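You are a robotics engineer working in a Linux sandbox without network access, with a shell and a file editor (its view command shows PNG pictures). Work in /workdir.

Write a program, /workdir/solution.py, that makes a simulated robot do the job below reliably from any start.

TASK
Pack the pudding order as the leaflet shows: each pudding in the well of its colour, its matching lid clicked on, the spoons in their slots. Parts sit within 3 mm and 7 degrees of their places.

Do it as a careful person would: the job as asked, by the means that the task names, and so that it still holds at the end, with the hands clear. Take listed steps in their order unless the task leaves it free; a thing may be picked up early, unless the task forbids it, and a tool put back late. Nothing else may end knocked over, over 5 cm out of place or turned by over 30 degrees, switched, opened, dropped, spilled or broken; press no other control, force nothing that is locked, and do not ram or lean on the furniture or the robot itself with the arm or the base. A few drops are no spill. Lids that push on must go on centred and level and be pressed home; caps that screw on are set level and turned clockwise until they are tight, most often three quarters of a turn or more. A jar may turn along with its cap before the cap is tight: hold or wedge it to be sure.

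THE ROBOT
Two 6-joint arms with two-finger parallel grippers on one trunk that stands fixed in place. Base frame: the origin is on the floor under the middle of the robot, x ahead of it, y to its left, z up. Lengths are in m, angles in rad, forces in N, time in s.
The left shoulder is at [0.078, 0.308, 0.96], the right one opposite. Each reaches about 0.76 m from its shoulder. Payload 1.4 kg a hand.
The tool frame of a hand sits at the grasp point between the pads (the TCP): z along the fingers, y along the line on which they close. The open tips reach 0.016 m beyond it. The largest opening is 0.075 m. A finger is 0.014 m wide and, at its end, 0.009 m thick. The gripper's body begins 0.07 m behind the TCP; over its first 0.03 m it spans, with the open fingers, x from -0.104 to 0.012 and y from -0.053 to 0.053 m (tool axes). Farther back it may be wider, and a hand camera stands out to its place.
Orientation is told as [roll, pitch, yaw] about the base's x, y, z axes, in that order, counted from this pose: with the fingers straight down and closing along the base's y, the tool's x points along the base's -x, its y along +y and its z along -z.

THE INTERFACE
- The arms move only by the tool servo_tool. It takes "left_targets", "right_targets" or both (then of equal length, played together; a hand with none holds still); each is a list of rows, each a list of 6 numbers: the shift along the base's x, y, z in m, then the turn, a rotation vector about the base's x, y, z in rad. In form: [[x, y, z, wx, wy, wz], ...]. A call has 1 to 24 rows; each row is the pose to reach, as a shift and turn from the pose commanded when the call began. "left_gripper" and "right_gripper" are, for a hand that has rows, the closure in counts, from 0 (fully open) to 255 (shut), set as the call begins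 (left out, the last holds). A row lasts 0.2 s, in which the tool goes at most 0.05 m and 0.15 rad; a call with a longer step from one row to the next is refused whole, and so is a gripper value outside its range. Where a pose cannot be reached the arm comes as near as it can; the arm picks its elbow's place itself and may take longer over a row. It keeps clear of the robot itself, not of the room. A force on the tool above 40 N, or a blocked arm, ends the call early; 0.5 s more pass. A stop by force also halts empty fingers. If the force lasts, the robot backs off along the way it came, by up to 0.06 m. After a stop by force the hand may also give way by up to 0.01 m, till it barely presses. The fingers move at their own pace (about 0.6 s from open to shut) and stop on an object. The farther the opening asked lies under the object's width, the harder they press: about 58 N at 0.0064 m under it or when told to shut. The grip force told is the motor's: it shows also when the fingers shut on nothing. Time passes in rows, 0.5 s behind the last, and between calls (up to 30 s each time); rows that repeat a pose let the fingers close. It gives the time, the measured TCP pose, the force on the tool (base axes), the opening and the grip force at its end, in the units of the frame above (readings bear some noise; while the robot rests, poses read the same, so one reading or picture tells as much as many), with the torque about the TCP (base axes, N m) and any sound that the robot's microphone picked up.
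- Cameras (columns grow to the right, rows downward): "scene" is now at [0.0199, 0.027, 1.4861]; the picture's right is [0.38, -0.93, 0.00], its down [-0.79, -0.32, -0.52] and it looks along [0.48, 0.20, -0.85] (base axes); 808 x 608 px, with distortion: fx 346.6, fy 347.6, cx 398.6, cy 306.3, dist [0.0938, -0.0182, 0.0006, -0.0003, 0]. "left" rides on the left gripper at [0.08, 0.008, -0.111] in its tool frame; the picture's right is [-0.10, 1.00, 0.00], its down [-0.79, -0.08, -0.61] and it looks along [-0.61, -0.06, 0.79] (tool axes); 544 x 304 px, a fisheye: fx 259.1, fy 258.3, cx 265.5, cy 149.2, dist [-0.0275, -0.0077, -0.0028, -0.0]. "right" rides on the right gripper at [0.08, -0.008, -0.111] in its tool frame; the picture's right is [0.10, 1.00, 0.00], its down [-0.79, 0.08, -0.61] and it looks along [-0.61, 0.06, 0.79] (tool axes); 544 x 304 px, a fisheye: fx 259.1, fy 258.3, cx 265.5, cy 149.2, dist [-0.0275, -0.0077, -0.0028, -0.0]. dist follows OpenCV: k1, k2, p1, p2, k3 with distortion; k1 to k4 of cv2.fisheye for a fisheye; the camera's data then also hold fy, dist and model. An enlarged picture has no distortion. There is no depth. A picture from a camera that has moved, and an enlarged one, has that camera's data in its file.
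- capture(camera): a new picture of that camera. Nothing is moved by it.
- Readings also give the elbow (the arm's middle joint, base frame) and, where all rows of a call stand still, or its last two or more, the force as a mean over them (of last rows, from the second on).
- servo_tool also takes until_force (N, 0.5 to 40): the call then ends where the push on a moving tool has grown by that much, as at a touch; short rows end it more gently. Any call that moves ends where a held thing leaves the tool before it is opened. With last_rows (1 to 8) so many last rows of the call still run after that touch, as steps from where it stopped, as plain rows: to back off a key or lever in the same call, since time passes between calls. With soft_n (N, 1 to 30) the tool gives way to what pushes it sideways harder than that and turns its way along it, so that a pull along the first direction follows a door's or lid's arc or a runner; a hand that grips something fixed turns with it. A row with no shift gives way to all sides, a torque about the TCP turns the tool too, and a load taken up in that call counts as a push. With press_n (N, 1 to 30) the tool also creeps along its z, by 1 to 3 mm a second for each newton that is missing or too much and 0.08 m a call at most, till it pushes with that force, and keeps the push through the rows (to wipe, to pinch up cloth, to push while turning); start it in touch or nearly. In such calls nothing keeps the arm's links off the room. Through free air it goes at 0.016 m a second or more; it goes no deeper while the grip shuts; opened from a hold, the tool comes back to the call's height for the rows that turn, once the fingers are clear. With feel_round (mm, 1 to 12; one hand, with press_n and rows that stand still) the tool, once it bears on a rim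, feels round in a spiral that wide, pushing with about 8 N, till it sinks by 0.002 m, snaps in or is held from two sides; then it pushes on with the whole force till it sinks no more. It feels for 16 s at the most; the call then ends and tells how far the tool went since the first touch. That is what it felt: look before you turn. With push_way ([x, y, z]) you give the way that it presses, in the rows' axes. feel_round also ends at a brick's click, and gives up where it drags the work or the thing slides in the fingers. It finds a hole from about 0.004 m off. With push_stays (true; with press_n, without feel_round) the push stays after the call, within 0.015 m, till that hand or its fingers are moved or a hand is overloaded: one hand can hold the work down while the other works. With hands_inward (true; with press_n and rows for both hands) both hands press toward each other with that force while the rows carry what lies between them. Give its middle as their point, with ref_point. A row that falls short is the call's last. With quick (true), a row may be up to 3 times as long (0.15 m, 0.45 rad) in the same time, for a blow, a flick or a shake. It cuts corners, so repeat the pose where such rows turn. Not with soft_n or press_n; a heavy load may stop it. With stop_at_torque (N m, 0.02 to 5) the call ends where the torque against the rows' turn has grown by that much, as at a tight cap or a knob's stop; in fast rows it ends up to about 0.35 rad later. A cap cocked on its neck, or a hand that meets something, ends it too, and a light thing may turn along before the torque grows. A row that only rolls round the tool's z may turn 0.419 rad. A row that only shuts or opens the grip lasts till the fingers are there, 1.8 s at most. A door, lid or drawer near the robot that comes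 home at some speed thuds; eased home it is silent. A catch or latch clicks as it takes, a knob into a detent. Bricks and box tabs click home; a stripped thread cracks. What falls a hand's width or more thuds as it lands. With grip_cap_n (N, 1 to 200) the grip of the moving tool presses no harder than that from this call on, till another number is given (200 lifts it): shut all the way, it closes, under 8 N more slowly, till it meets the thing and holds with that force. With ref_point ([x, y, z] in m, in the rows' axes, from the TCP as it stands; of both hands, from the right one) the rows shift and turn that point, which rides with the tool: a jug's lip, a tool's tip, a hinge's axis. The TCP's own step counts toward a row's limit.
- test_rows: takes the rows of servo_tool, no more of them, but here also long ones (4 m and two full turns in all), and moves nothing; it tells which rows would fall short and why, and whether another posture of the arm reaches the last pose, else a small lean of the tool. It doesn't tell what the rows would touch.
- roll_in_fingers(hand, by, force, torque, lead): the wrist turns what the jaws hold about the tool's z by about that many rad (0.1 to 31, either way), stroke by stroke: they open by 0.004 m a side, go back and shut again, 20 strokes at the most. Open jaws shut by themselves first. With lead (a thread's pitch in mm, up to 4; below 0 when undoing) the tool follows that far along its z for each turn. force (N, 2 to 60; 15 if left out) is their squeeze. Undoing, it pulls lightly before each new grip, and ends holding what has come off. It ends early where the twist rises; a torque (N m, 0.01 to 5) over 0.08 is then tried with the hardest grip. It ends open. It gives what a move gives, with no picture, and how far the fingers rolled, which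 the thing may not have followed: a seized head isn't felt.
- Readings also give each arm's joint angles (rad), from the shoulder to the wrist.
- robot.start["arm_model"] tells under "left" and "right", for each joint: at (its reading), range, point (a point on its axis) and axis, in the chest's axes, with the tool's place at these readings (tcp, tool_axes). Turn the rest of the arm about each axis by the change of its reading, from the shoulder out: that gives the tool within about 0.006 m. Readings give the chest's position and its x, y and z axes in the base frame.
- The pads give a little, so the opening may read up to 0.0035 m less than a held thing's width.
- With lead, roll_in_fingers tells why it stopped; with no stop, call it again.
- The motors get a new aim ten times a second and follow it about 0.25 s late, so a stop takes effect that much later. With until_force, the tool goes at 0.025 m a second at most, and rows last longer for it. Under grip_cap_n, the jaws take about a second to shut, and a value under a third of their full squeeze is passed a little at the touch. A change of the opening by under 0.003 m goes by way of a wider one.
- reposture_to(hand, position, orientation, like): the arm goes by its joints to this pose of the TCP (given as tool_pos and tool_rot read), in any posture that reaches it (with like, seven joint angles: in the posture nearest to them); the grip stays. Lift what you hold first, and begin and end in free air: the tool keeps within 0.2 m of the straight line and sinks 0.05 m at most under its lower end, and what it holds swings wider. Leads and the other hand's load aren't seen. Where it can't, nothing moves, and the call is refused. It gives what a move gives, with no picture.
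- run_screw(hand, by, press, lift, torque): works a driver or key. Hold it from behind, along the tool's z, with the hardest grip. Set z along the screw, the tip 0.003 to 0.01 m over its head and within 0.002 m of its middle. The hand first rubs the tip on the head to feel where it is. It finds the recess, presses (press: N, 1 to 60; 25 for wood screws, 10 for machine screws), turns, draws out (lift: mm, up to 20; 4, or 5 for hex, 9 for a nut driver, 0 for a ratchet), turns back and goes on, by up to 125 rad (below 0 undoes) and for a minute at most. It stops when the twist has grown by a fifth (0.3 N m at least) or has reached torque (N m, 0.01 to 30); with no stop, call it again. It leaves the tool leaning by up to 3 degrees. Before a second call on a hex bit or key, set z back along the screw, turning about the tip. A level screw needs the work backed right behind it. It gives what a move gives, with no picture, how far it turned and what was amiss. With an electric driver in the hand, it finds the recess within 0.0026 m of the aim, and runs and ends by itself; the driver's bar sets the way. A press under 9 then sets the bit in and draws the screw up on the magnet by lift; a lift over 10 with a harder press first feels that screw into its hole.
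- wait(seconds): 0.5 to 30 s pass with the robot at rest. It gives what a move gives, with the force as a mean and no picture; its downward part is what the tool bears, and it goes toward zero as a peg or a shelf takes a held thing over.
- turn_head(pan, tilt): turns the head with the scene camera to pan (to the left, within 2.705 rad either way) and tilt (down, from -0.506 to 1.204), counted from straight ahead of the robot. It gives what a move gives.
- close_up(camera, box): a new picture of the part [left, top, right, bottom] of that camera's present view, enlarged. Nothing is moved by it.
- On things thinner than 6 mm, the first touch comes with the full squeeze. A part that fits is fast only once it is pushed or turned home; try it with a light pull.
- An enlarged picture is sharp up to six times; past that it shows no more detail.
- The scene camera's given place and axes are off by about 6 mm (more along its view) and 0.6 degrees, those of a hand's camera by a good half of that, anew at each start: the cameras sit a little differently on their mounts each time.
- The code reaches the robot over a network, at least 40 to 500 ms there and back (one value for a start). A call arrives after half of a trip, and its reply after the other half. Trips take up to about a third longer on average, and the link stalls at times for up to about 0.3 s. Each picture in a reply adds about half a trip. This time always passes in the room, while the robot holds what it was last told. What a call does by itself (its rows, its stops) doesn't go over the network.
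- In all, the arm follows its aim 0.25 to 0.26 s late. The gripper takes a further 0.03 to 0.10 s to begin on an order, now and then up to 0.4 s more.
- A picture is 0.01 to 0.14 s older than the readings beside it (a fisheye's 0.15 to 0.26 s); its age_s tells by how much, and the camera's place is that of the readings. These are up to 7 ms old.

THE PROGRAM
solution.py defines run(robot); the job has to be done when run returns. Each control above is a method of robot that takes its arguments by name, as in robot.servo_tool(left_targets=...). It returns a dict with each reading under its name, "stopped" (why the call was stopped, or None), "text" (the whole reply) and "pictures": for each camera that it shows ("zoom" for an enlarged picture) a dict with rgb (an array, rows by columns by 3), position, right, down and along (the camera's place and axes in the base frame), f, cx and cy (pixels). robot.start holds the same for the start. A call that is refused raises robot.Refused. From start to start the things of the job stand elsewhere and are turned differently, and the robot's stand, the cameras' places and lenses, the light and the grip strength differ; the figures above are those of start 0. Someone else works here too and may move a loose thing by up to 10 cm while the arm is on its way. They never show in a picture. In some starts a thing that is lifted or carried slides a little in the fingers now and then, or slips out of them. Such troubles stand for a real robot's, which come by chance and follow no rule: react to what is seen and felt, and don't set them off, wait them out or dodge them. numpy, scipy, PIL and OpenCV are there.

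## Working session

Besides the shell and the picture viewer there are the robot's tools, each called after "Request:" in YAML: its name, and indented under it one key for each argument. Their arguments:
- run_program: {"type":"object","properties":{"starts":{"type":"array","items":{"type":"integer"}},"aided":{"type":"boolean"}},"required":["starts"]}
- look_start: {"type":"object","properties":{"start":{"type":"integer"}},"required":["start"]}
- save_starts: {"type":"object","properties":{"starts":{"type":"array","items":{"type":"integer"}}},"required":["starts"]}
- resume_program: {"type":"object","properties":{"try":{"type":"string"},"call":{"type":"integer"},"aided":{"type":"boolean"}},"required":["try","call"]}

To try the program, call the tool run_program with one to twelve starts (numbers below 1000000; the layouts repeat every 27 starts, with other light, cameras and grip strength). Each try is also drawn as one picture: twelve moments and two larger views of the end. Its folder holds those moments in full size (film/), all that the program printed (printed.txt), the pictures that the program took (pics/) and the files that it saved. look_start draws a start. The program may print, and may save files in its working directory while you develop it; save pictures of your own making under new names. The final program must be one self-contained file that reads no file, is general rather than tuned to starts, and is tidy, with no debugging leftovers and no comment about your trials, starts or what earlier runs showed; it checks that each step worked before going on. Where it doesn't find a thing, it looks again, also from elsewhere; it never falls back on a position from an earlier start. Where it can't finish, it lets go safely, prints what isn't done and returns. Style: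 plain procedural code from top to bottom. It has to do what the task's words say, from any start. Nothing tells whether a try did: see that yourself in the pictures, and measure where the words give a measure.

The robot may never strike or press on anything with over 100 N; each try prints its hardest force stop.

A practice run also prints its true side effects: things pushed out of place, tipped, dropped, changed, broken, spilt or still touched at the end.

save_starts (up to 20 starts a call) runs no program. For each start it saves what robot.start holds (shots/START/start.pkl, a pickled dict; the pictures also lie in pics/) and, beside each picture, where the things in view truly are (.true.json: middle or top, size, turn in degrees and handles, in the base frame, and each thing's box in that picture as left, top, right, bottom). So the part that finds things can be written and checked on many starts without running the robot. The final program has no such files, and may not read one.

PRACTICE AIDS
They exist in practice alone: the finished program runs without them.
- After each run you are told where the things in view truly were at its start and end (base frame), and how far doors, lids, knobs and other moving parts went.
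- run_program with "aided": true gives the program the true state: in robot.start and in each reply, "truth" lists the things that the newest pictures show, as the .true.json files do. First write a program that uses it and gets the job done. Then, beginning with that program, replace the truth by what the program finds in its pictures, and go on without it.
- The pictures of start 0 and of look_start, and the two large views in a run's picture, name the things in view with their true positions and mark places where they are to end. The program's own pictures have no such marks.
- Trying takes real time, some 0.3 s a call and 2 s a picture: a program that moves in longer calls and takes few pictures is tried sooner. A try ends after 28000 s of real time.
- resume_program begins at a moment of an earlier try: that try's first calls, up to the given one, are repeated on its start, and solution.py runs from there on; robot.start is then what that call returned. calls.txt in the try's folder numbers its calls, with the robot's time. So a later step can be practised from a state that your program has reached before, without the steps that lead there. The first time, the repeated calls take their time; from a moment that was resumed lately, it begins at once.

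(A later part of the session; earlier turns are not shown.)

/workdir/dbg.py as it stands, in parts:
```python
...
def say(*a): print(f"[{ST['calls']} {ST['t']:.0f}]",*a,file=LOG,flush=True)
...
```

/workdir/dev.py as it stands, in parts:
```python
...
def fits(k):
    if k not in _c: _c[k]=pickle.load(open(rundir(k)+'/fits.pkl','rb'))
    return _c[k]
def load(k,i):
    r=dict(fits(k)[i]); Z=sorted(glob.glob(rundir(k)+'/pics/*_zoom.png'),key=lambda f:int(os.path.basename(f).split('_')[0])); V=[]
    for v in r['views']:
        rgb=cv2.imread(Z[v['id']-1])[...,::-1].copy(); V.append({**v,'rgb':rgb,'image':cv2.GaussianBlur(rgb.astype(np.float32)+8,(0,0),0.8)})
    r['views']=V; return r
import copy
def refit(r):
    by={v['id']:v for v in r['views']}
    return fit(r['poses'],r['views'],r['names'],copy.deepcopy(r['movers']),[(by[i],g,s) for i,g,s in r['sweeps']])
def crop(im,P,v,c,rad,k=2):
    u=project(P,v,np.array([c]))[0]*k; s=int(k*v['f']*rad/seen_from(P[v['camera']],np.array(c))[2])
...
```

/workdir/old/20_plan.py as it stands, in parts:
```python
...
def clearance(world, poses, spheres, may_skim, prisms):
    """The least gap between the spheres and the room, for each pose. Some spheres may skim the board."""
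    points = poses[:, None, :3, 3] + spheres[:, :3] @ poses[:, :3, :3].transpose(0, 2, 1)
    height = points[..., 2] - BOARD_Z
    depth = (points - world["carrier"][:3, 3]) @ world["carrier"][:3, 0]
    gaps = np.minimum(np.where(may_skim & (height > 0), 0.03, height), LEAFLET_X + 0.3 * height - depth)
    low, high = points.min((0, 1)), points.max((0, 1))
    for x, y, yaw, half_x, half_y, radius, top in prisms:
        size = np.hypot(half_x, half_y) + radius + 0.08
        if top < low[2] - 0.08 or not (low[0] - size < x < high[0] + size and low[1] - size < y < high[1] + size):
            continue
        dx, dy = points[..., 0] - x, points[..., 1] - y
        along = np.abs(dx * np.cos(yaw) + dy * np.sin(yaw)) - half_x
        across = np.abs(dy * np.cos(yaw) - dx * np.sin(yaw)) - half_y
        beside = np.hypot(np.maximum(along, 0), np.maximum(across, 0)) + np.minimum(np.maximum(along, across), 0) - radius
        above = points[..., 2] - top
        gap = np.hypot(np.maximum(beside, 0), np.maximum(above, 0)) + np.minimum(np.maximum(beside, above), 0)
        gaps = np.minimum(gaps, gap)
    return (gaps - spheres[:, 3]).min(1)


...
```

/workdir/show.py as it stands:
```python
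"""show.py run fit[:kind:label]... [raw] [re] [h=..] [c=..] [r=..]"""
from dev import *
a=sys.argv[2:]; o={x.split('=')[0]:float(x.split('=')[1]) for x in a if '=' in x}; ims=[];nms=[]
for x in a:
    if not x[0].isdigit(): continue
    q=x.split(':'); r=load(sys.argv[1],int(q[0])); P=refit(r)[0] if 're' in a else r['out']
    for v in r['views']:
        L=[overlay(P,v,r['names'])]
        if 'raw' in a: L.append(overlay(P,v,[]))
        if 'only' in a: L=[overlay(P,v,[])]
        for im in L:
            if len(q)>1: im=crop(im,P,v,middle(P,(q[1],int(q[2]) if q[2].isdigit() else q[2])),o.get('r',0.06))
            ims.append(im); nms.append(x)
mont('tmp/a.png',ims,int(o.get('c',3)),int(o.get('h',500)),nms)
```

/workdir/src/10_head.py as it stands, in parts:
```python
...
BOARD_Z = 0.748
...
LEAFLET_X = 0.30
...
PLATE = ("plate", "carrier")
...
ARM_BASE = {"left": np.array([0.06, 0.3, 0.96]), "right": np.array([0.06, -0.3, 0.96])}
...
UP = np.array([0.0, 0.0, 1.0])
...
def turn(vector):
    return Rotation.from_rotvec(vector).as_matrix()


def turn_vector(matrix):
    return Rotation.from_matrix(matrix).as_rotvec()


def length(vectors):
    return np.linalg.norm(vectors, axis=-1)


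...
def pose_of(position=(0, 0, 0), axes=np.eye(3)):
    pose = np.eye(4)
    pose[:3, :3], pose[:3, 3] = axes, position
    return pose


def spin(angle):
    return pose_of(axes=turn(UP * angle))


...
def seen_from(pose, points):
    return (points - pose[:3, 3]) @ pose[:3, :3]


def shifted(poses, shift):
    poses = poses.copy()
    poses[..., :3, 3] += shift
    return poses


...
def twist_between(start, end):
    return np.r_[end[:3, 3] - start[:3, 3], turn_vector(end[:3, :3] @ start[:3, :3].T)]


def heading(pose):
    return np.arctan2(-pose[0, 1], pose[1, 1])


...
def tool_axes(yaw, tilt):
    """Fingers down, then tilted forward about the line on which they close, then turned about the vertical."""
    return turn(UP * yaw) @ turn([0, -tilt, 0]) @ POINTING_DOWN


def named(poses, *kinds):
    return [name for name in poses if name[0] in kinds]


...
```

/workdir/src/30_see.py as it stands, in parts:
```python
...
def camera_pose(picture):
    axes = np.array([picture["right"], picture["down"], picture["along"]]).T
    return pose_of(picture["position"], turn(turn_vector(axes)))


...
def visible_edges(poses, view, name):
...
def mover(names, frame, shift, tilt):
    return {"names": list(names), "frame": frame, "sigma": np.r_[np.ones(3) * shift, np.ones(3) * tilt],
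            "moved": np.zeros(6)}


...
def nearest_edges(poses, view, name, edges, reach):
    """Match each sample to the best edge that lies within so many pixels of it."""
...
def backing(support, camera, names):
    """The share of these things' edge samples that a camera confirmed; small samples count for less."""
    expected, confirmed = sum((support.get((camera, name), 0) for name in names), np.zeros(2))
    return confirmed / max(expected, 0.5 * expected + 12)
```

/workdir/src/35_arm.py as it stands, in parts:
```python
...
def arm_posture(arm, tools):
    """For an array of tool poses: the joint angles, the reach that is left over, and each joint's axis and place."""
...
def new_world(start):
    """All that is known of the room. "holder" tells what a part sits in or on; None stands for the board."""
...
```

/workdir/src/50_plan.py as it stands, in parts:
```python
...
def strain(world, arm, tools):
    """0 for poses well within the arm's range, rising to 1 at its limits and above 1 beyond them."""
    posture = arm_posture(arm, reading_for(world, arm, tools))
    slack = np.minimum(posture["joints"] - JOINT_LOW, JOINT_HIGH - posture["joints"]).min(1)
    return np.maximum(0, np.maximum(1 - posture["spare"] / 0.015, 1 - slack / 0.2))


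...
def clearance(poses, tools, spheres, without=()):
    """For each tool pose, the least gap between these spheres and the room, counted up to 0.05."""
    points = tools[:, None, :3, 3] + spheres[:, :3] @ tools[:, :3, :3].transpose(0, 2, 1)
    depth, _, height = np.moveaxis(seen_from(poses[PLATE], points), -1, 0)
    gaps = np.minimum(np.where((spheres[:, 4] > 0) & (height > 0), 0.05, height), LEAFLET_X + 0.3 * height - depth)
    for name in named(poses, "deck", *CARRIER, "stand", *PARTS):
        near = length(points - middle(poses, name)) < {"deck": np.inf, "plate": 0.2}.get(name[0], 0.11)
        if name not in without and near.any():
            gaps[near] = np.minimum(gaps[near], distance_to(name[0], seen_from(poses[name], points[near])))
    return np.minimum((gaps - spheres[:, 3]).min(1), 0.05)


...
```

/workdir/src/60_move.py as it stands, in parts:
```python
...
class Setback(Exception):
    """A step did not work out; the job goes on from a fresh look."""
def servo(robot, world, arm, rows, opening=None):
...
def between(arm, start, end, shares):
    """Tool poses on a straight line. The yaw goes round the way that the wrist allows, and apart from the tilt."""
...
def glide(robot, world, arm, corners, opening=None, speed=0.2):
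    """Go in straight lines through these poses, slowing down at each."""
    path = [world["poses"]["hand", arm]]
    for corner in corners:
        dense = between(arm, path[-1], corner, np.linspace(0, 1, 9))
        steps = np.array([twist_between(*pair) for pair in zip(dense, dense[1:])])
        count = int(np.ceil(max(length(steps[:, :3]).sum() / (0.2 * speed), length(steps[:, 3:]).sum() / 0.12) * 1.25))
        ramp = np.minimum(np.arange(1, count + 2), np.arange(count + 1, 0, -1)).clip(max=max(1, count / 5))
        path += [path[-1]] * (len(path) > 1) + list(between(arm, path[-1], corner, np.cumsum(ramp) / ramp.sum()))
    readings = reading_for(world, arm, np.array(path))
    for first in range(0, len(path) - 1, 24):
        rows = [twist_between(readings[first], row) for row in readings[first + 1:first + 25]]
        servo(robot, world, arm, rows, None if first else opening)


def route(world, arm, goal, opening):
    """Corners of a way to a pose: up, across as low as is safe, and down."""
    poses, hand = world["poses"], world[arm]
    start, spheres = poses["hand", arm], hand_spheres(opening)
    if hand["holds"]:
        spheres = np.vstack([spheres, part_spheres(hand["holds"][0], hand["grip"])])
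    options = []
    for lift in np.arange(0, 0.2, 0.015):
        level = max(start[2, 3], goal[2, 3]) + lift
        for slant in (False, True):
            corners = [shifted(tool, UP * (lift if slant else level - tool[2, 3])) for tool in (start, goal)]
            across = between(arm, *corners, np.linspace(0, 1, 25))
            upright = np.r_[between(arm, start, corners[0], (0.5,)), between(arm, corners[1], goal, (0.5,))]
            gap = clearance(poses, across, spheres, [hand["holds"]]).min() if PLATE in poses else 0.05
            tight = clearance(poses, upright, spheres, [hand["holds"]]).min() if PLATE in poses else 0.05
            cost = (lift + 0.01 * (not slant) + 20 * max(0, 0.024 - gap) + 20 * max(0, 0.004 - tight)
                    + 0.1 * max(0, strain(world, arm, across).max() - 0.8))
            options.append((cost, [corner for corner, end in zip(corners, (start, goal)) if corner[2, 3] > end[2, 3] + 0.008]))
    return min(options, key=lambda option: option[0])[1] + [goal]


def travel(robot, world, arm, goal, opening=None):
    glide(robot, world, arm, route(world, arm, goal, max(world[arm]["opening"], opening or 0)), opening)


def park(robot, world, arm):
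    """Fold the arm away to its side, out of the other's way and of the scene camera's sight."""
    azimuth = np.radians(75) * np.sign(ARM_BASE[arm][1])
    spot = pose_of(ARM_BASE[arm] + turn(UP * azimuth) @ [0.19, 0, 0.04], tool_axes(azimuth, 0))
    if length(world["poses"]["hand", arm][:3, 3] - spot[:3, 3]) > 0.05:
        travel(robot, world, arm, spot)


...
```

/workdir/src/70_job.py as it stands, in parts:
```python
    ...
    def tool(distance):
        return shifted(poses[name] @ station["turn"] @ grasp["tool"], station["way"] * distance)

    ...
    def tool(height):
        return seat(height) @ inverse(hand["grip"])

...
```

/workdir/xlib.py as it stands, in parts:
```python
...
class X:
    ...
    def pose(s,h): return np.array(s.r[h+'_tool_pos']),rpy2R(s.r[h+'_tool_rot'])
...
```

View /workdir/runs/010_start0/film.png

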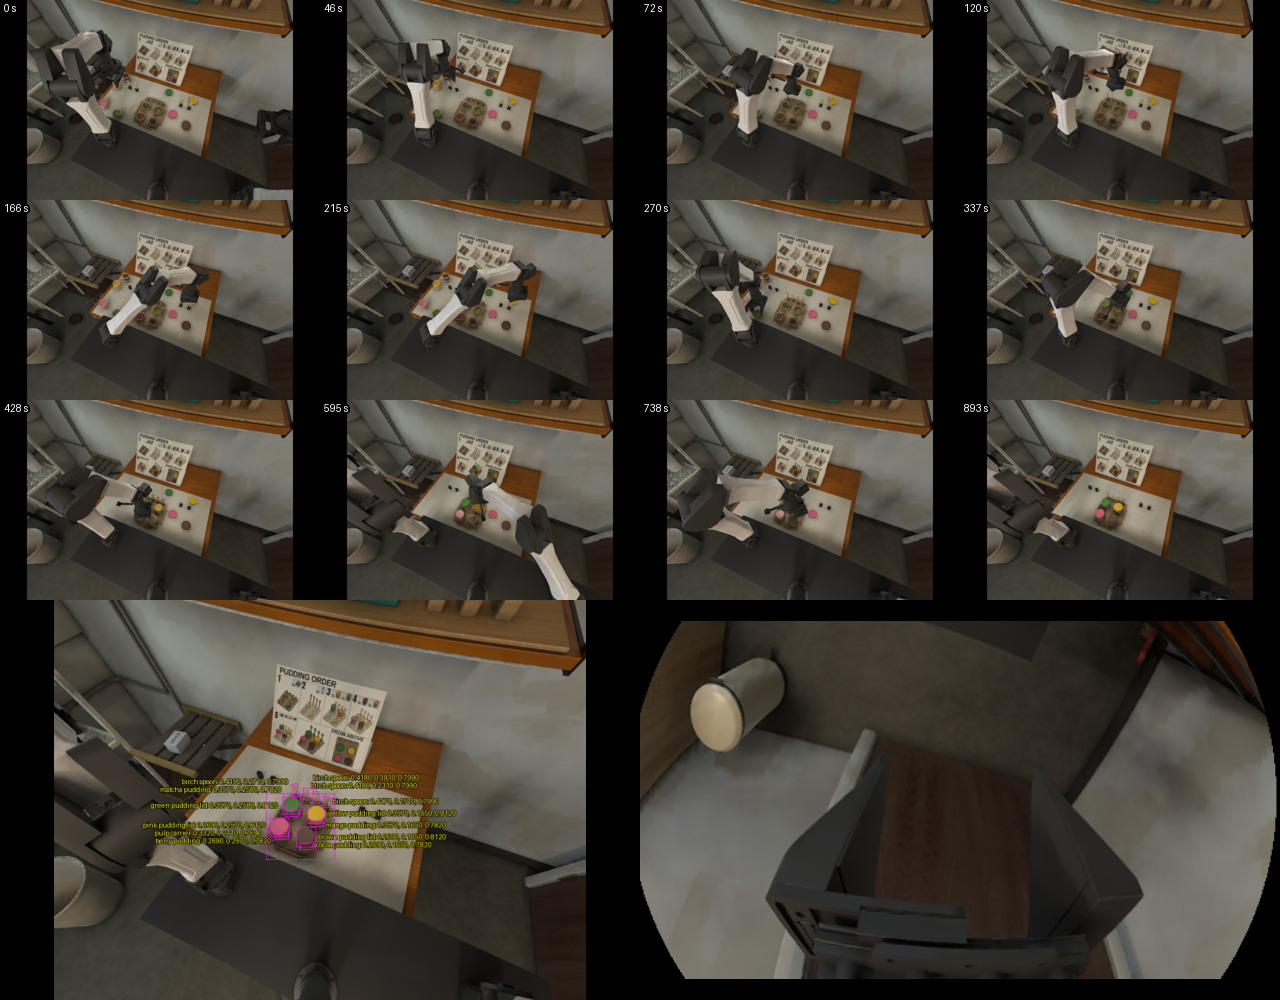

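```bash
cd /workdir; cat > lg.sh <<'E'
#!/bin/bash
# lg.sh run pattern  : compact log
grep -vE "^\[[0-9 ]*\] +(servo|homed)" runs/$1*/say.txt | sed 's/np.float64//g; s/, /,/g'
E
chmod +x lg.sh; ./lg.sh 010 | grep -v SURVEY | awk '/PICK lid:matcha/{f=1} f' | cut -c1-290 | head -34; ./lg.sh 010 | grep -E "SEAT|PICK|END" | cut -c1-100 | head -24
```

```text
[186 444] PICK lid:matcha l 10 0.06 spin -2.7 cost 0.0 None [537.6,147.1,747.8] real 628
[189 452] LOOK fit165 l lid:matcha ok hand [-0.8,1.1,-1.1] [-0.2,-0.0,0.1] bias [-11.0,10.8,-1.8] [2.3,1.2,1.5]  target [-0.7,-0.2,-0.0] [-0.0,0.0,0.0] fix [0.75] l/sp0=0.31 l/sp1=0.01 l/sp2=0.38 l/limat=0.77 l/cuman=0.82 l/cumat=0.78
[191 459] LOOK fit166 l lid:matcha ok hand [-0.9,-0.1,-0.3] [0.1,-0.1,0.0] bias [-3.7,-5.3,0.6] [0.9,-2.5,1.8]  target [0.5,0.1,0.0] [-0.0,0.0,0.0] fix [0.0] l/limat=0.80
[195 468] PUT lid:matcha l 10 0.06 spin -8.7 cost 0.0 cup:matcha
[197 473] LOOK fit167 l cup:matcha ok hand [1.6,-1.4,0.3] [0.2,0.1,-0.2] bias [-0.1,-2.8,1.2] [1.4,-2.2,1.5]  target [0.2,0.2,0.8] [0.3,0.3,0.0] inhand [-1.6,0.0,0.4] [0.1,-0.7,-0.1] fix [0.63] l/sp1=0.00 l/sp3=0.53 l/cuman=0.72 l/cumat=0.78 l/limat=0.70
[206 486] LOOK fit168 l lid:matcha ok hand [0.0,0.8,0.4] [0.0,0.2,0.3] bias [-0.1,-2.0,1.3] [1.5,-1.9,1.8]  target [-0.7,0.1,0.4] [-0.2,-0.5,0.1] fix [0.66] l/limat=0.53 l/cumat=0.88
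[206 486] RAISE it is not seen in its place
[206 486]  SEAT lid:matcha [1.3,0.6,0.1] 1.0 False
[206 486] SETBACK {'lid:matcha': 1}
[209 492] PICK lid:matcha l 10 0.06 spin -8.9 cost 0.0 cup:matcha [356.8,256.0,805.1] real 701
[211 501] LOOK fit192 l lid:matcha ok hand [-0.1,0.7,0.3] [0.0,0.1,0.1] bias [-0.3,-1.2,1.8] [1.5,-1.8,1.9]  target [-0.3,0.1,0.4] [-0.3,-1.3,0.0] fix [0.82] l/limat=0.68 l/cumat=0.05
[215 510] PUT lid:matcha l 10 0.06 spin -9.3 cost 0.0 cup:matcha
[217 512] LOOK fit193 l cup:matcha ok hand [0.7,-0.5,-0.3] [0.0,-0.1,-0.2] bias [0.5,-1.9,1.8] [1.4,-1.9,1.7]  target [-1.4,0.7,-8.2] [-0.3,-1.2,-0.2] inhand [0.2,-0.1,-0.5] [-0.1,0.9,-0.0] fix [0.77] l/sp1=0.06 l/sp3=0.63 l/cuman=0.81 l/cumat=0.21 l/limat=0.71
[222 520] LOOK fit194 l lid:matcha ok hand [-0.6,-0.0,-0.0] [-0.0,0.0,-0.0] bias [-0.2,-1.9,1.8] [1.3,-1.9,1.7]  target [-0.6,-0.3,-0.2] [0.0,-0.8,0.0] fix [0.9] l/limat=0.00
[222 520] RAISE it is not seen in its place
[222 520]  SEAT lid:matcha [0.0,0.0,0.0] 0.8 False
[222 520] SETBACK {'lid:matcha': 2}
[225 526] PICK lid:matcha l 10 0.06 spin -9.3 cost 0.0 cup:matcha [355.5,255.4,805.0] real 746
[227 534] LOOK fit218 l lid:matcha ok hand [0.4,0.6,0.0] [-0.0,-0.0,0.1] bias [0.1,-1.3,1.7] [1.4,-1.9,1.8]  target [-0.2,-0.1,-0.1] [0.0,-0.8,0.0] fix [0.9] l/limat=0.00
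[227 534] RAISE it is not where it was seen
[227 534] SETBACK {'lid:matcha': 3}
[230 540] PICK lid:mango r 25 0.06 spin 28.3 cost 0.0 None [531.1,-46.3,747.9] real 768
[232 549] MOUNT fit242 right True [-3.5,-4.6,3.8] r/fi('r=0.97 r/fi('r=0.76
[233 549] LOOK fit243 r lid:mango ok hand [-4.3,-7.2,-1.5] [-1.6,-0.1,-0.6] bias [-4.3,-7.2,-1.5] [-1.6,-0.1,-0.6]  target [0.5,0.7,-0.0] [0.0,-0.0,-0.0] fix [0.95] r/liman=0.92
[235 553] LOOK fit244 r lid:mango ok hand [-0.0,0.3,-0.4] [-0.2,0.3,0.0] bias [-4.3,-7.0,-2.0] [-1.8,0.1,-0.6]  target [0.0,-0.3,0.0] [0.0,-0.0,-0.0] fix [0.0] r/liman=0.87
[240 563] PUT lid:mango r 25 0.06 spin 27.5 cost 0.1 cup:mango
[243 568] LOOK fit246 r cup:mango FAIL hand [1.8,0.6,-5.8] [-1.1,-0.4,-0.2] bias [-2.7,-7.0,-1.8] [-1.8,-0.2,-0.6]  target [-0.1,-0.4,-6.3] [0.3,-1.3,0.4] inhand [0.6,1.2,0.2] [-0.1,0.3,0.0] fix [0.69] r/sp0=0.08 r/sp2=0.22 r/sp3=0.19 r/liber=0.93 r/limat=0.08 r/cucoc=0.62 r/cuman=0.21 r/c
[246 573] LOOK fit248 r cup:mango FAIL hand [1.0,1.6,-5.8] [-1.1,-0.5,-0.2] bias [-2.7,-6.9,-1.7] [-1.8,-0.2,-0.6]  target [-0.1,-0.3,-5.4] [0.7,-1.1,0.1] inhand [-0.9,0.8,2.5] [-0.3,-0.8,0.1] fix [0.67] r/sp0=0.00 r/sp3=0.42 r/liber=0.93 r/limat=0.07 r/cucoc=0.69 r/cuman=0.10 r/cuber=0.62
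[249 578] LOOK fit250 r cup:mango FAIL hand [0.8,1.2,-5.6] [-1.1,-0.5,-0.1] bias [-2.8,-7.0,-1.7] [-1.8,-0.2,-0.6]  target [-0.2,-0.6,-6.9] [0.6,-0.9,0.2] inhand [3.3,-0.2,-3.3] [-0.2,1.2,0.1] fix [0.63] r/sp0=0.11 r/sp2=0.19 r/sp3=0.25 r/liber=0.94 r/limat=0.11 r/cucoc=0.67 r/cuman=0.21 r
[252 584] LOOK fit252 r cup:mango FAIL hand [1.9,-0.0,-5.5] [-1.2,-0.1,-0.4] bias [-2.7,-6.9,-1.7] [-1.8,-0.3,-0.6]  target [-0.2,-0.7,-6.7] [0.9,-1.0,0.2] inhand [0.6,1.1,0.1] [0.0,0.4,-0.1] fix [0.79] r/sp0=0.11 r/sp2=0.10 r/sp3=0.17 r/liber=0.94 r/limat=0.07 r/cucoc=0.65 r/cuman=0.17 r/
[255 589] LOOK fit254 r cup:mango FAIL hand [1.7,-0.2,-5.2] [-1.1,-0.1,-0.4] bias [-2.7,-7.0,-1.8] [-1.8,-0.2,-0.6]  target [-0.3,-0.5,-7.4] [0.5,-1.3,-0.0] inhand [0.6,1.1,-0.0] [0.0,0.6,-0.1] fix [0.81] r/sp0=0.14 r/sp2=0.35 r/sp3=0.14 r/liber=0.93 r/limat=0.14 r/cucoc=0.62 r/cuman=0.20 
[258 594] LOOK fit256 r cup:mango FAIL hand [1.3,1.8,-6.0] [-1.3,-0.5,-0.2] bias [-2.7,-6.9,-1.8] [-1.8,-0.2,-0.6]  target [-0.1,-0.5,-5.2] [0.7,-0.9,0.1] inhand [0.9,1.1,-0.0] [-0.3,0.1,0.1] fix [0.66] r/sp0=0.05 r/sp3=0.13 r/liber=0.94 r/limat=0.08 r/cucoc=0.66 r/cuman=0.09 r/cuber=0.56 
[259 599] RAISE it is not seen in the hand
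[260 601]   wait 75.0 57.8 None
[6 8] PICK spoon:1 l 0 0.003 spin 89.5 cost 0.2 stand:1 [459.8,389.7,748.0] real 36
[33 76]  SEAT spoon:1 [0.8,0.6,0.5] 0.6 True
[37 88] PICK spoon:0 l 10 0.003 spin 88.8 cost 0.2 stand:0 [460.5,449.5,748.0] real 142
[56 133]  SEAT spoon:0 [-1.0,0.1,0.6] 0.8 True
[60 145] PICK spoon:2 l 10 0.003 spin -90.3 cost 0.1 stand:2 [458.7,28.9,748.0] real 228
[79 188]  SEAT spoon:2 [-0.2,0.6,0.6] 0.3 True
[83 200] PICK spoon:3 l 20 0.003 spin -90.0 cost 0.3 stand:3 [458.1,-31.6,748.0] real 311
[102 242]  SEAT spoon:3 [-1.5,0.4,-0.4] 1.1 True
[106 254] PICK cup:matcha l 15 0.053 spin 17.2 cost 0.1 None [217.7,399.5,748.0] real 381
[124 293]  SEAT cup:matcha [0.1,-0.2,-1.4] 0.7 True
[128 306] PICK cup:mango l 22 0.053 spin 33.0 cost 0.0 None [430.6,540.5,747.9] real 447
[143 342]  SEAT cup:mango [1.4,-0.8,0.0] 0.0 True
[146 349] PICK cup:cocoa l 22 0.053 spin 24.6 cost 0.0 None [523.1,511.8,747.9] real 505
[162 387]  SEAT cup:cocoa [0.8,-0.1,0.1] 0.3 True
[166 397] PICK cup:berry l 12 0.053 spin 65.5 cost 0.0 None [247.3,527.3,748.0] real 565
[182 434]  SEAT cup:berry [-0.5,-0.6,-0.3] 0.8 True
[186 444] PICK lid:matcha l 10 0.06 spin -2.7 cost 0.0 None [537.6,147.1,747.8] real 628
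[206 486]  SEAT lid:matcha [1.3,0.6,0.1] 1.0 False
[209 492] PICK lid:matcha l 10 0.06 spin -8.9 cost 0.0 cup:matcha [356.8,256.0,805.1] real 701
[222 520]  SEAT lid:matcha [0.0,0.0,0.0] 0.8 False
[225 526] PICK lid:matcha l 10 0.06 spin -9.3 cost 0.0 cup:matcha [355.5,255.4,805.0] real 746
[230 540] PICK lid:mango r 25 0.06 spin 28.3 cost 0.0 None [531.1,-46.3,747.9] real 768
[271 622] PICK lid:mango r 25 0.06 spin 28.3 cost 0.0 None [531.1,-46.3,747.9] real 901
[293 667]  SEAT lid:mango [0.0,0.0,0.0] 0.0 False
```

```bash
cd /workdir; export OMP_NUM_THREADS=1 OPENBLAS_NUM_THREADS=1; python3 show.py 10 165 167 168 194 246 166 c=3 h=540
```

```text
(no output)
```

View /workdir/tmp/a.png

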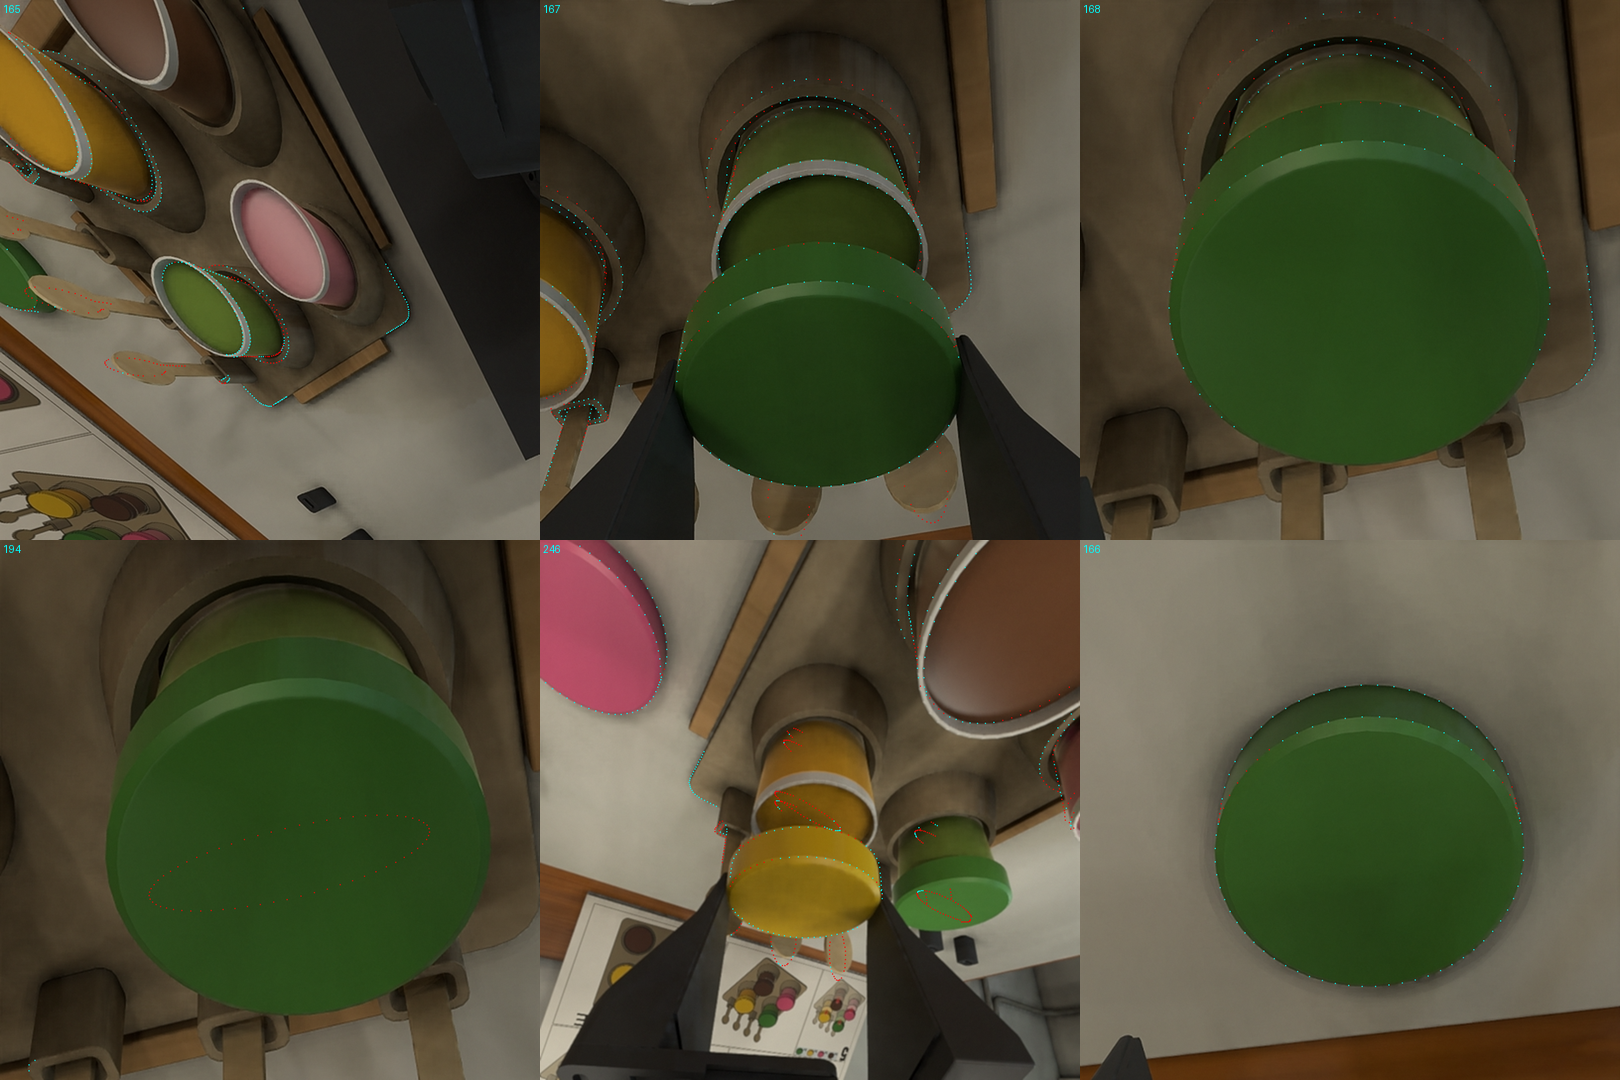

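```bash
cd /workdir; awk '/PICK lid:matcha/{f=1} f' runs/010_start0/say.txt | sed 's/, /,/g' | cut -c1-420 | head -19; sed -n 1,24p runs/010_start0/say.txt | sed 's/, /,/g'| cut -c1-300
```

```text
[186 444] PICK lid:matcha l 10 0.06 spin -2.7 cost 0.0 None [537.6,147.1,747.8] real 628
[187 451]   servo l 24 cmd [418.4,-318.4,-160.6] [6.4,-7.7,-76.9] miss [-417.9,319.4,183.6] [-6.2,7.7,77.4] F [-0.8,-0.5,-0.2] w 74.9 0.0 {'left_gripper': 0}  {'left hand out of reach,approached as far as the arm can': 'row 2 (row 2: joint 4 at its end (1 is at the shoulder); short by 0.006 m and 0.0 rad)'}
[188 452]   servo l 1 cmd [-0.1,0.0,-15.0] [0.0,-0.0,0.0] miss [1.2,0.5,1.1] [-0.2,0.1,-0.1] F [0.2,-0.1,1.4] w 74.9 0.2   
[189 452] LOOK fit165 l lid:matcha ok hand [-0.8,1.1,-1.1] [-0.2,-0.0,0.1] bias [-11.0,10.8,-1.8] [2.3,1.2,1.5]  target [-0.7,-0.2,-0.0] [-0.0,0.0,0.0] fix [0.75] l/sp0=0.31 l/sp1=0.01 l/sp2=0.38 l/limat=0.77 l/cuman=0.82 l/cumat=0.78
[190 459]   servo l 19 cmd [415.5,-320.0,-184.9] [6.4,-7.7,-77.4] miss [-2.7,1.5,0.7] [0.3,-0.1,0.6] F [-5.9,2.6,-0.2] w 74.9 0.1   
[191 459] LOOK fit166 l lid:matcha ok hand [-0.9,-0.1,-0.3] [0.1,-0.1,0.0] bias [-3.7,-5.3,0.6] [0.9,-2.5,1.8]  target [0.5,0.1,0.0] [-0.0,0.0,0.0] fix [0.0] l/limat=0.80
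[192 462]   servo l 9 cmd [3.8,-1.5,-56.8] [-0.3,0.4,-0.5] miss [2.0,-0.2,2.2] [0.1,-0.2,0.0] F [-0.1,-0.4,0.8] w 74.9 0.1   
[193 464]   servo l 2 cmd [-1.6,0.1,-5.0] [-0.0,0.1,-0.0] miss [-0.9,0.4,-2.3] [-0.1,0.1,-0.2] F [0.1,-1.3,-0.1] w 74.9 0.1   
[193 464]  homed [0.5,-0.4,1.1] in 1
[194 466]   servo l 1 cmd [0.0,0.0,0.0] [0.0,0.0,0.0] miss [0.0,-0.4,-0.3] [0.0,0.0,-0.1] F [1.2,0.6,1.2] w 58.2 58.1 {'left_gripper': 255}  
[195 468]   servo l 3 cmd [0.1,-0.0,20.0] [-0.0,0.0,-0.0] miss [-2.0,0.7,-7.3] [0.2,0.8,0.0] F [-3.6,0.8,-1.1] w 58.2 58.3   
[195 468] PUT lid:matcha l 10 0.06 spin -8.7 cost 0.0 cup:matcha
[196 473]   servo l 18 cmd [-181.1,104.2,72.8] [-0.2,-1.6,-5.9] miss [-0.6,-0.8,7.8] [0.0,-0.8,-0.3] F [1.0,0.1,0.1] w 58.2 57.7   
[197 473] LOOK fit167 l cup:matcha ok hand [1.6,-1.4,0.3] [0.2,0.1,-0.2] bias [-0.1,-2.8,1.2] [1.4,-2.2,1.5]  target [0.2,0.2,0.8] [0.3,0.3,0.0] inhand [-1.6,0.0,0.4] [0.1,-0.7,-0.1] fix [0.63] l/sp1=0.00 l/sp3=0.53 l/cuman=0.72 l/cumat=0.78 l/limat=0.70
[198 476]   servo l 4 cmd [-1.7,2.3,-20.8] [0.4,1.7,0.5] miss [0.3,-0.9,0.6] [-0.3,0.2,-0.2] F [-0.3,-0.1,0.7] w 58.2 58.2   
[199 477]   servo l 2 cmd [-0.2,0.8,-2.8] [0.2,-0.1,0.1] miss [1.2,-0.7,0.3] [-0.2,0.1,-0.0] F [-0.6,-1.0,-0.3] w 58.2 57.3   
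[200 478]   servo l 2 cmd [-1.0,0.7,-0.8] [0.2,-0.1,0.1] miss [1.0,0.8,-0.2] [-0.2,0.1,0.1] F [1.6,-1.2,0.9] w 58.2 58.0   
[201 480]   servo l 2 cmd [-1.0,-0.6,-0.0] [0.2,-0.1,-0.0] miss [-1.3,0.5,-2.2] [0.5,0.2,0.3] F [0.4,0.1,-0.7] w 58.2 58.4   
[201 480]  homed [1.0,-0.7,2.2] in 3
[1 4]   servo l 15 cmd [-206.3,44.3,33.4] [0.3,0.3,74.9] miss [0.9,-0.1,-0.5] [-0.2,0.0,-0.3] F [-0.6,-0.2,-1.3] w 75.4 0.1   
[2 8]   servo r 15 cmd [-205.8,-133.4,39.8] [0.5,-0.6,-74.9] miss [1.0,0.1,-1.1] [-0.4,-0.2,0.6] F [-0.1,2.4,-1.2] w 74.8 0.0   
[6 8] SURVEY fit2 fits 37 carrier 0.98 s/sp0=0.97 s/sp1=0.96 s/sp2=0.99 s/sp3=0.67 unconfirmed [] new {'lid:matcha': [539.5,148.6],'lid:mango': [532.8,-44.9],'lid:berry': [372.9,60.9],'lid:cocoa': [329.6,-45.3],'cup:matcha': [218.8,399.8],'cup:mango': [433.0,542.5],'cup:berry': [249.4,529.3],'cup:co
[6 8] PICK spoon:1 l 0 0.003 spin 89.5 cost 0.2 stand:1 [459.8,389.7,748.0] real 36
[7 32]   servo l 13 cmd [349.9,-94.9,-80.6] [0.2,0.3,14.9] miss [-2.2,0.0,-0.3] [-0.0,-0.3,0.2] F [-3.1,-1.4,-1.1] w 75.4 0.1 {'left_gripper': 0}  
[8 32] MOUNT fit39 left True [1.5,-1.7,1.1] l/fi('l=0.82 l/fi('l=0.76
[9 32] LOOK fit40 l spoon:1 ok hand [-0.8,4.3,-0.9] [2.5,-1.6,1.6] bias [-0.8,4.3,-0.9] [2.5,-1.6,1.6]  target [0.3,0.0,-0.2] [-0.0,-0.2,-0.3] fix [0.8] l/sp0=0.96 l/sp1=0.88 l/cucoc=0.92 l/cuman=0.97
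[10 36]   servo l 3 cmd [1.2,-4.1,-38.6] [-2.5,1.7,-2.3] miss [-1.2,1.1,3.2] [0.3,0.2,0.3] F [-2.2,-1.4,0.1] w 24.6 0.0 {'left_gripper': 170}  
[11 36] LOOK fit41 l spoon:1 ok hand [0.6,-0.3,-1.7] [0.0,0.1,-0.0] bias [-0.1,4.0,-2.7] [2.5,-1.5,1.6]  target [0.0,0.1,-0.3] [0.0,0.0,-0.0] fix [0.69] l/sp0=0.95 l/sp1=0.88
[12 40]   servo l 7 cmd [-0.1,-0.1,-42.7] [-0.3,-0.3,-0.4] miss [0.2,1.3,0.9] [-0.0,0.1,-0.1] F [0.5,-0.3,1.0] w 24.6 0.1   
[13 41]   servo l 2 cmd [-0.1,-1.1,-3.9] [0.0,-0.1,0.0] miss [0.9,0.1,1.3] [0.0,0.1,-0.3] F [-0.4,-0.3,1.0] w 24.6 0.1   
[14 43]   servo l 2 cmd [-0.8,-0.3,-1.8] [-0.0,-0.1,0.2] miss [-0.5,-0.0,-0.4] [-0.0,0.2,-0.1] F [-0.3,0.6,0.4] w 24.6 0.1   
[14 43]  homed [0.3,-0.0,-0.0] in 2
[15 44]   servo l 1 cmd [0.0,0.0,0.0] [0.0,0.0,0.0] miss [-0.4,-0.5,-1.6] [-0.0,-0.1,0.1] F [-0.2,0.4,1.4] w 1.7 57.7 {'left_gripper': 255}  
[16 46]   servo l 5 cmd [0.1,0.0,48.0] [-0.0,-0.0,-0.0] miss [0.6,-0.3,-7.0] [-0.1,0.5,0.0] F [-1.3,-0.2,-0.1] w 1.7 58.2   
[16 46] PUT spoon:1 l 0 0.003 spin -90.2 cost 0.3 slot:0
[17 52]   servo l 24 cmd [-27.5,-74.2,23.6] [-0.8,-1.0,-115.0] miss [-0.9,-0.9,3.6] [-1.1,0.1,0.3] F [0.4,-0.2,0.5] w 1.7 58.3   
[18 56]   servo l 16 cmd [-15.6,-42.1,-10.0] [-0.6,-0.2,-64.4] miss [1.6,2.8,2.7] [-0.1,-0.9,0.1] F [2.0,0.0,0.2] w 1.7 58.0   
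[20 56] LOOK fit42 l slot:0 ok hand [-2.3,-5.1,4.0] [2.9,-3.6,-0.1] bias [-2.6,-2.0,2.9] [1.2,-3.0,1.5]  target [0.0,0.0,0.0] [0.0,0.0,0.0] inhand [-0.6,-0.1,-2.7] [0.1,0.4,-0.0] fix [1.0,0.96] l/limat=0.94 l/sp1=0.80 s/sp1=0.82
[21 61]   servo l 2 cmd [0.9,3.5,-12.4] [-3.6,3.4,-0.2] miss [-1.2,-2.2,-1.4] [0.2,0.2,-0.1] F [-2.3,0.1,-0.2] w 1.7 57.7   
[23 61] LOOK fit43 l slot:0 ok hand [0.5,-0.5,-0.3] [0.1,0.0,-0.1] bias [-1.9,-2.1,2.0] [1.5,-2.8,1.3]  target [0.0,0.0,0.0] [0.0,0.0,0.0] inhand [0.1,0.0,-0.1] [-0.0,-0.1,0.2] fix [0.99,0.96] l/limat=0.88 l/sp1=0.91 s/sp1=0.89
[24 64]   servo l 3 cmd [0.3,1.6,-12.3] [-0.3,-0.2,0.4] miss [-1.2,-2.3,1.9] [-0.2,0.1,-0.4] F [-0.6,-0.8,0.3] w 1.7 57.9   
[25 66]   servo l 2 cmd [1.0,1.9,-3.9] [0.1,-0.1,0.3] miss [0.9,-0.8,0.9] [-0.1,-0.0,-0.2] F [-1.0,-1.0,-0.2] w 1.7 58.3   
[26 67]   servo l 2 cmd [-0.6,1.0,-1.5] [0.1,0.0,0.3] miss [0.3,-0.1,-0.0] [-0.1,-0.1,0.2] F [-0.3,-0.6,0.8] w 1.7 58.1   
```

```bash
cd /workdir; export OMP_NUM_THREADS=1 OPENBLAS_NUM_THREADS=1; python3 - <<'E'
s=open('src/30_see.py').read()
s=s.replace('''    return {"names": list(names), "frame": frame, "sigma": np.r_[np.ones(3) * shift, np.ones(3) * tilt],
            "moved": np.zeros(6)}''','''    return {"names": list(names), "frame": squared_up(frame), "moved": np.zeros(6),
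            "sigma": np.r_[np.ones(3) * shift, np.ones(3) * tilt]}''')
s=s.replace('''    axes = np.array([picture["right"], picture["down"], picture["along"]]).T
    return pose_of(picture["position"], turn(turn_vector(axes)))''','''    return squared_up(pose_of(picture["position"], np.array([picture["right"], picture["down"], picture["along"]]).T))''')
open('src/30_see.py','w').write(s)
s=open('src/10_head.py').read()
s=s.replace('''def spin(angle):''','''def squared_up(pose):
    return pose_of(pose[:3, 3], turn(turn_vector(pose[:3, :3])))


def spin(angle):''')
open('src/10_head.py','w').write(s)
s=open('src/60_move.py').read()
a=s.index('    options = []\n'); b=s.index('def park')
s=s[:a]+'''    options = []
    for level in np.arange(min(start[2, 3], goal[2, 3]), BOARD_Z + 0.28, 0.012):
        corners = [shifted(tool, UP * max(0, level - tool[2, 3])) for tool in (start, goal)]
        across = between(arm, *corners, np.linspace(0, 1, 30))
        gap = clearance(poses, across, spheres, [hand["holds"]]).min()
        cost = level + 20 * max(0, 0.024 - gap) + 0.1 * max(0, strain(world, arm, across).max() - 0.8)
        options.append((cost, [corner for corner, end in zip(corners, (start, goal)) if level > end[2, 3] + 0.005]))
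    return min(options, key=lambda option: option[0], default=(0, []))[1] + [goal]


def travel(robot, world, arm, goal, opening=None):
    for _ in range(3):
        if glide(robot, world, arm, route(world, arm, goal, max(world[arm]["opening"], opening or 0)), opening):
            return
    raise Setback(f"the {arm} arm does not get there")


'''+s[b:]
s=s.replace('''"""Go in straight lines through these poses, slowing down at each."""''','''"""Go in straight lines through these poses, slowing down at each. Tells whether the arm kept up."""''')
s=s.replace('''        servo(robot, world, arm, rows, None if first else opening)
''','''        servo(robot, world, arm, rows, None if first else opening)
        behind = twist_between(world[arm]["reading"], readings[first + len(rows)])
        if length(behind[:3]) > 0.03 or length(behind[3:]) > 0.15:
            return False
    return True
''')
s=s.replace("[0.19, 0, 0.04], tool_axes(azimuth, 0))","[0.2, 0, 0.03], tool_axes(azimuth, 0.15))")
open('src/60_move.py','w').write(s)
s=open('src/50_plan.py').read()
s=s.replace('''    depth, _, height = np.moveaxis(seen_from(poses[PLATE], points), -1, 0)
    gaps = np.minimum(np.where((spheres[:, 4] > 0) & (height > 0), 0.05, height), LEAFLET_X + 0.3 * height - depth)
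''','''    height = points[..., 2] - BOARD_Z
    gaps = np.where((spheres[:, 4] > 0) & (height > 0), 0.05, height)
    if PLATE in poses:
        gaps = np.minimum(gaps, LEAFLET_X + 0.3 * height - seen_from(poses[PLATE], points)[..., 0])
''')
open('src/50_plan.py','w').write(s)
s=open('dev.py').read()
s=s.replace("    r['views']=V; return r","""    r['views']=V
    def nrm(p):
        u,_,vt=np.linalg.svd(p[:3,:3]); return pose_of(p[:3,3],u@vt if np.abs(p[:3,:3]@p[:3,:3].T-np.eye(3)).max()<0.3 else spin(heading(p))[:3,:3])
    r['poses']={k:nrm(p) for k,p in r['poses'].items()}; r['out']={k:nrm(p) for k,p in r['out'].items()}
    r['movers']=[{**m,'frame':nrm(m['frame'])} for m in r['movers']]
    return r""")
open('dev.py','w').write(s)
E
cat > tmp/t3.py <<'E'
import sys; sys.path.insert(0,'.')
from dev import *
w=new_world(pickle.load(open('shots/0/start.pkl','rb')))
az=np.radians(75)
for r,z,t in ((.19,.04,0),(.2,.03,.15),(.2,.06,.15),(.2,.03,.05)):
    T=pose_of(ARM_BASE['left']+turn(UP*az)@[r,0,z],tool_axes(az,t))[None]; print(r,z,t,np.round(arm_posture('left',T)['joints'][0],2))
tot={}
F=fits('10')
for i,q in enumerate(F):
    if q['views'][0]['camera'][1]=='scene' or not named(q['names'],'lid'): continue
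    r=load('10',i); 
    if i>168 and i%3: continue
    P,s=refit(r); v=r['views'][0]
    for n in named(r['names'],'lid'):
        e=visible_edges(P,v,n)
        if len(e)<100 or backing(s,v['camera'][1],[n])<0.4: continue
        m=nearest_edges(P,v,n,e,3); good={tuple(q) for q,o in zip(m['points'],m['offsets']) if abs(o)<1.3}
        on=P[n][2,3]>0.79; line={}
        for row in e:
            z=row[0,2]; k='top' if z>0.0139 else 'foot' if z<1e-6 else ('shoulder_far' if row[2,2]>0.5 else 'shoulder_near') if abs(z-0.0125)<1e-6 else 'side'
            line.setdefault(k,[]).append(tuple(row[0]) in good)
        print(i,n[1],'up' if on else 'board',round(backing(s,v['camera'][1],[n]),2),{k:f"{np.mean(x):.1f}/{len(x)}" for k,x in line.items()})
E
python3 tmp/t3.py | tail -42
```

```text
0.19 0.04 0 [ 1.31 -0.14  1.88  1.4   0.    0.  ]
0.2 0.03 0.15 [ 1.31 -0.24  1.99  1.25  0.   -0.  ]
0.2 0.06 0.15 [ 1.31 -0.23  1.85  1.37  0.   -0.  ]
0.2 0.03 0.05 [ 1.31 -0.15  1.92  1.32  0.   -0.  ]
55 mango board 0.96 {'top': '1.0/14', 'shoulder_far': '1.0/20', 'shoulder_near': '0.9/30', 'foot': '1.0/30', 'side': '1.0/12'}
55 berry board 0.92 {'shoulder_far': '1.0/34', 'shoulder_near': '0.8/30', 'foot': '1.0/30', 'side': '0.8/12'}
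55 cocoa board 0.92 {'top': '1.0/14', 'shoulder_far': '1.0/19', 'shoulder_near': '0.7/31', 'foot': '1.0/31', 'side': '1.0/12'}
56 berry board 0.86 {'shoulder_far': '0.9/28', 'shoulder_near': '0.8/30', 'foot': '1.0/30', 'side': '0.7/12'}
166 matcha board 0.8 {'shoulder_far': '1.0/38', 'shoulder_near': '0.5/26', 'foot': '1.0/26', 'side': '0.4/12'}
168 matcha up 0.65 {'shoulder_far': '0.8/38', 'shoulder_near': '0.5/26', 'foot': '0.7/26', 'side': '0.4/12'}
192 matcha up 0.69 {'shoulder_far': '0.9/38', 'shoulder_near': '0.5/26', 'foot': '0.7/26', 'side': '0.5/12'}
243 mango board 0.92 {'shoulder_far': '0.9/37', 'shoulder_near': '1.0/27', 'foot': '1.0/27', 'side': '0.7/12'}
282 mango board 0.84 {'shoulder_far': '0.9/37', 'shoulder_near': '0.9/27', 'foot': '1.0/27', 'side': '0.2/12'}
312 mango up 0.79 {'shoulder_far': '0.9/38', 'shoulder_near': '0.7/26', 'foot': '0.8/26', 'side': '0.5/12'}
336 cocoa board 0.75 {'shoulder_far': '1.0/38', 'shoulder_near': '0.3/26', 'foot': '1.0/26', 'side': '0.5/12'}
414 mango up 0.8 {'top': '0.9/18', 'shoulder_far': '0.9/17', 'shoulder_near': '0.8/29', 'foot': '0.6/29', 'side': '1.0/12'}
420 mango up 0.85 {'top': '1.0/17', 'shoulder_far': '0.9/18', 'shoulder_near': '0.9/29', 'foot': '0.6/26', 'side': '1.0/12'}
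450 berry board 0.86 {'shoulder_far': '1.0/38', 'shoulder_near': '0.8/26', 'foot': '1.0/26', 'side': '0.3/12'}
459 berry up 0.84 {'shoulder_far': '0.9/38', 'shoulder_near': '0.8/26', 'foot': '0.8/26', 'side': '0.8/12'}
```

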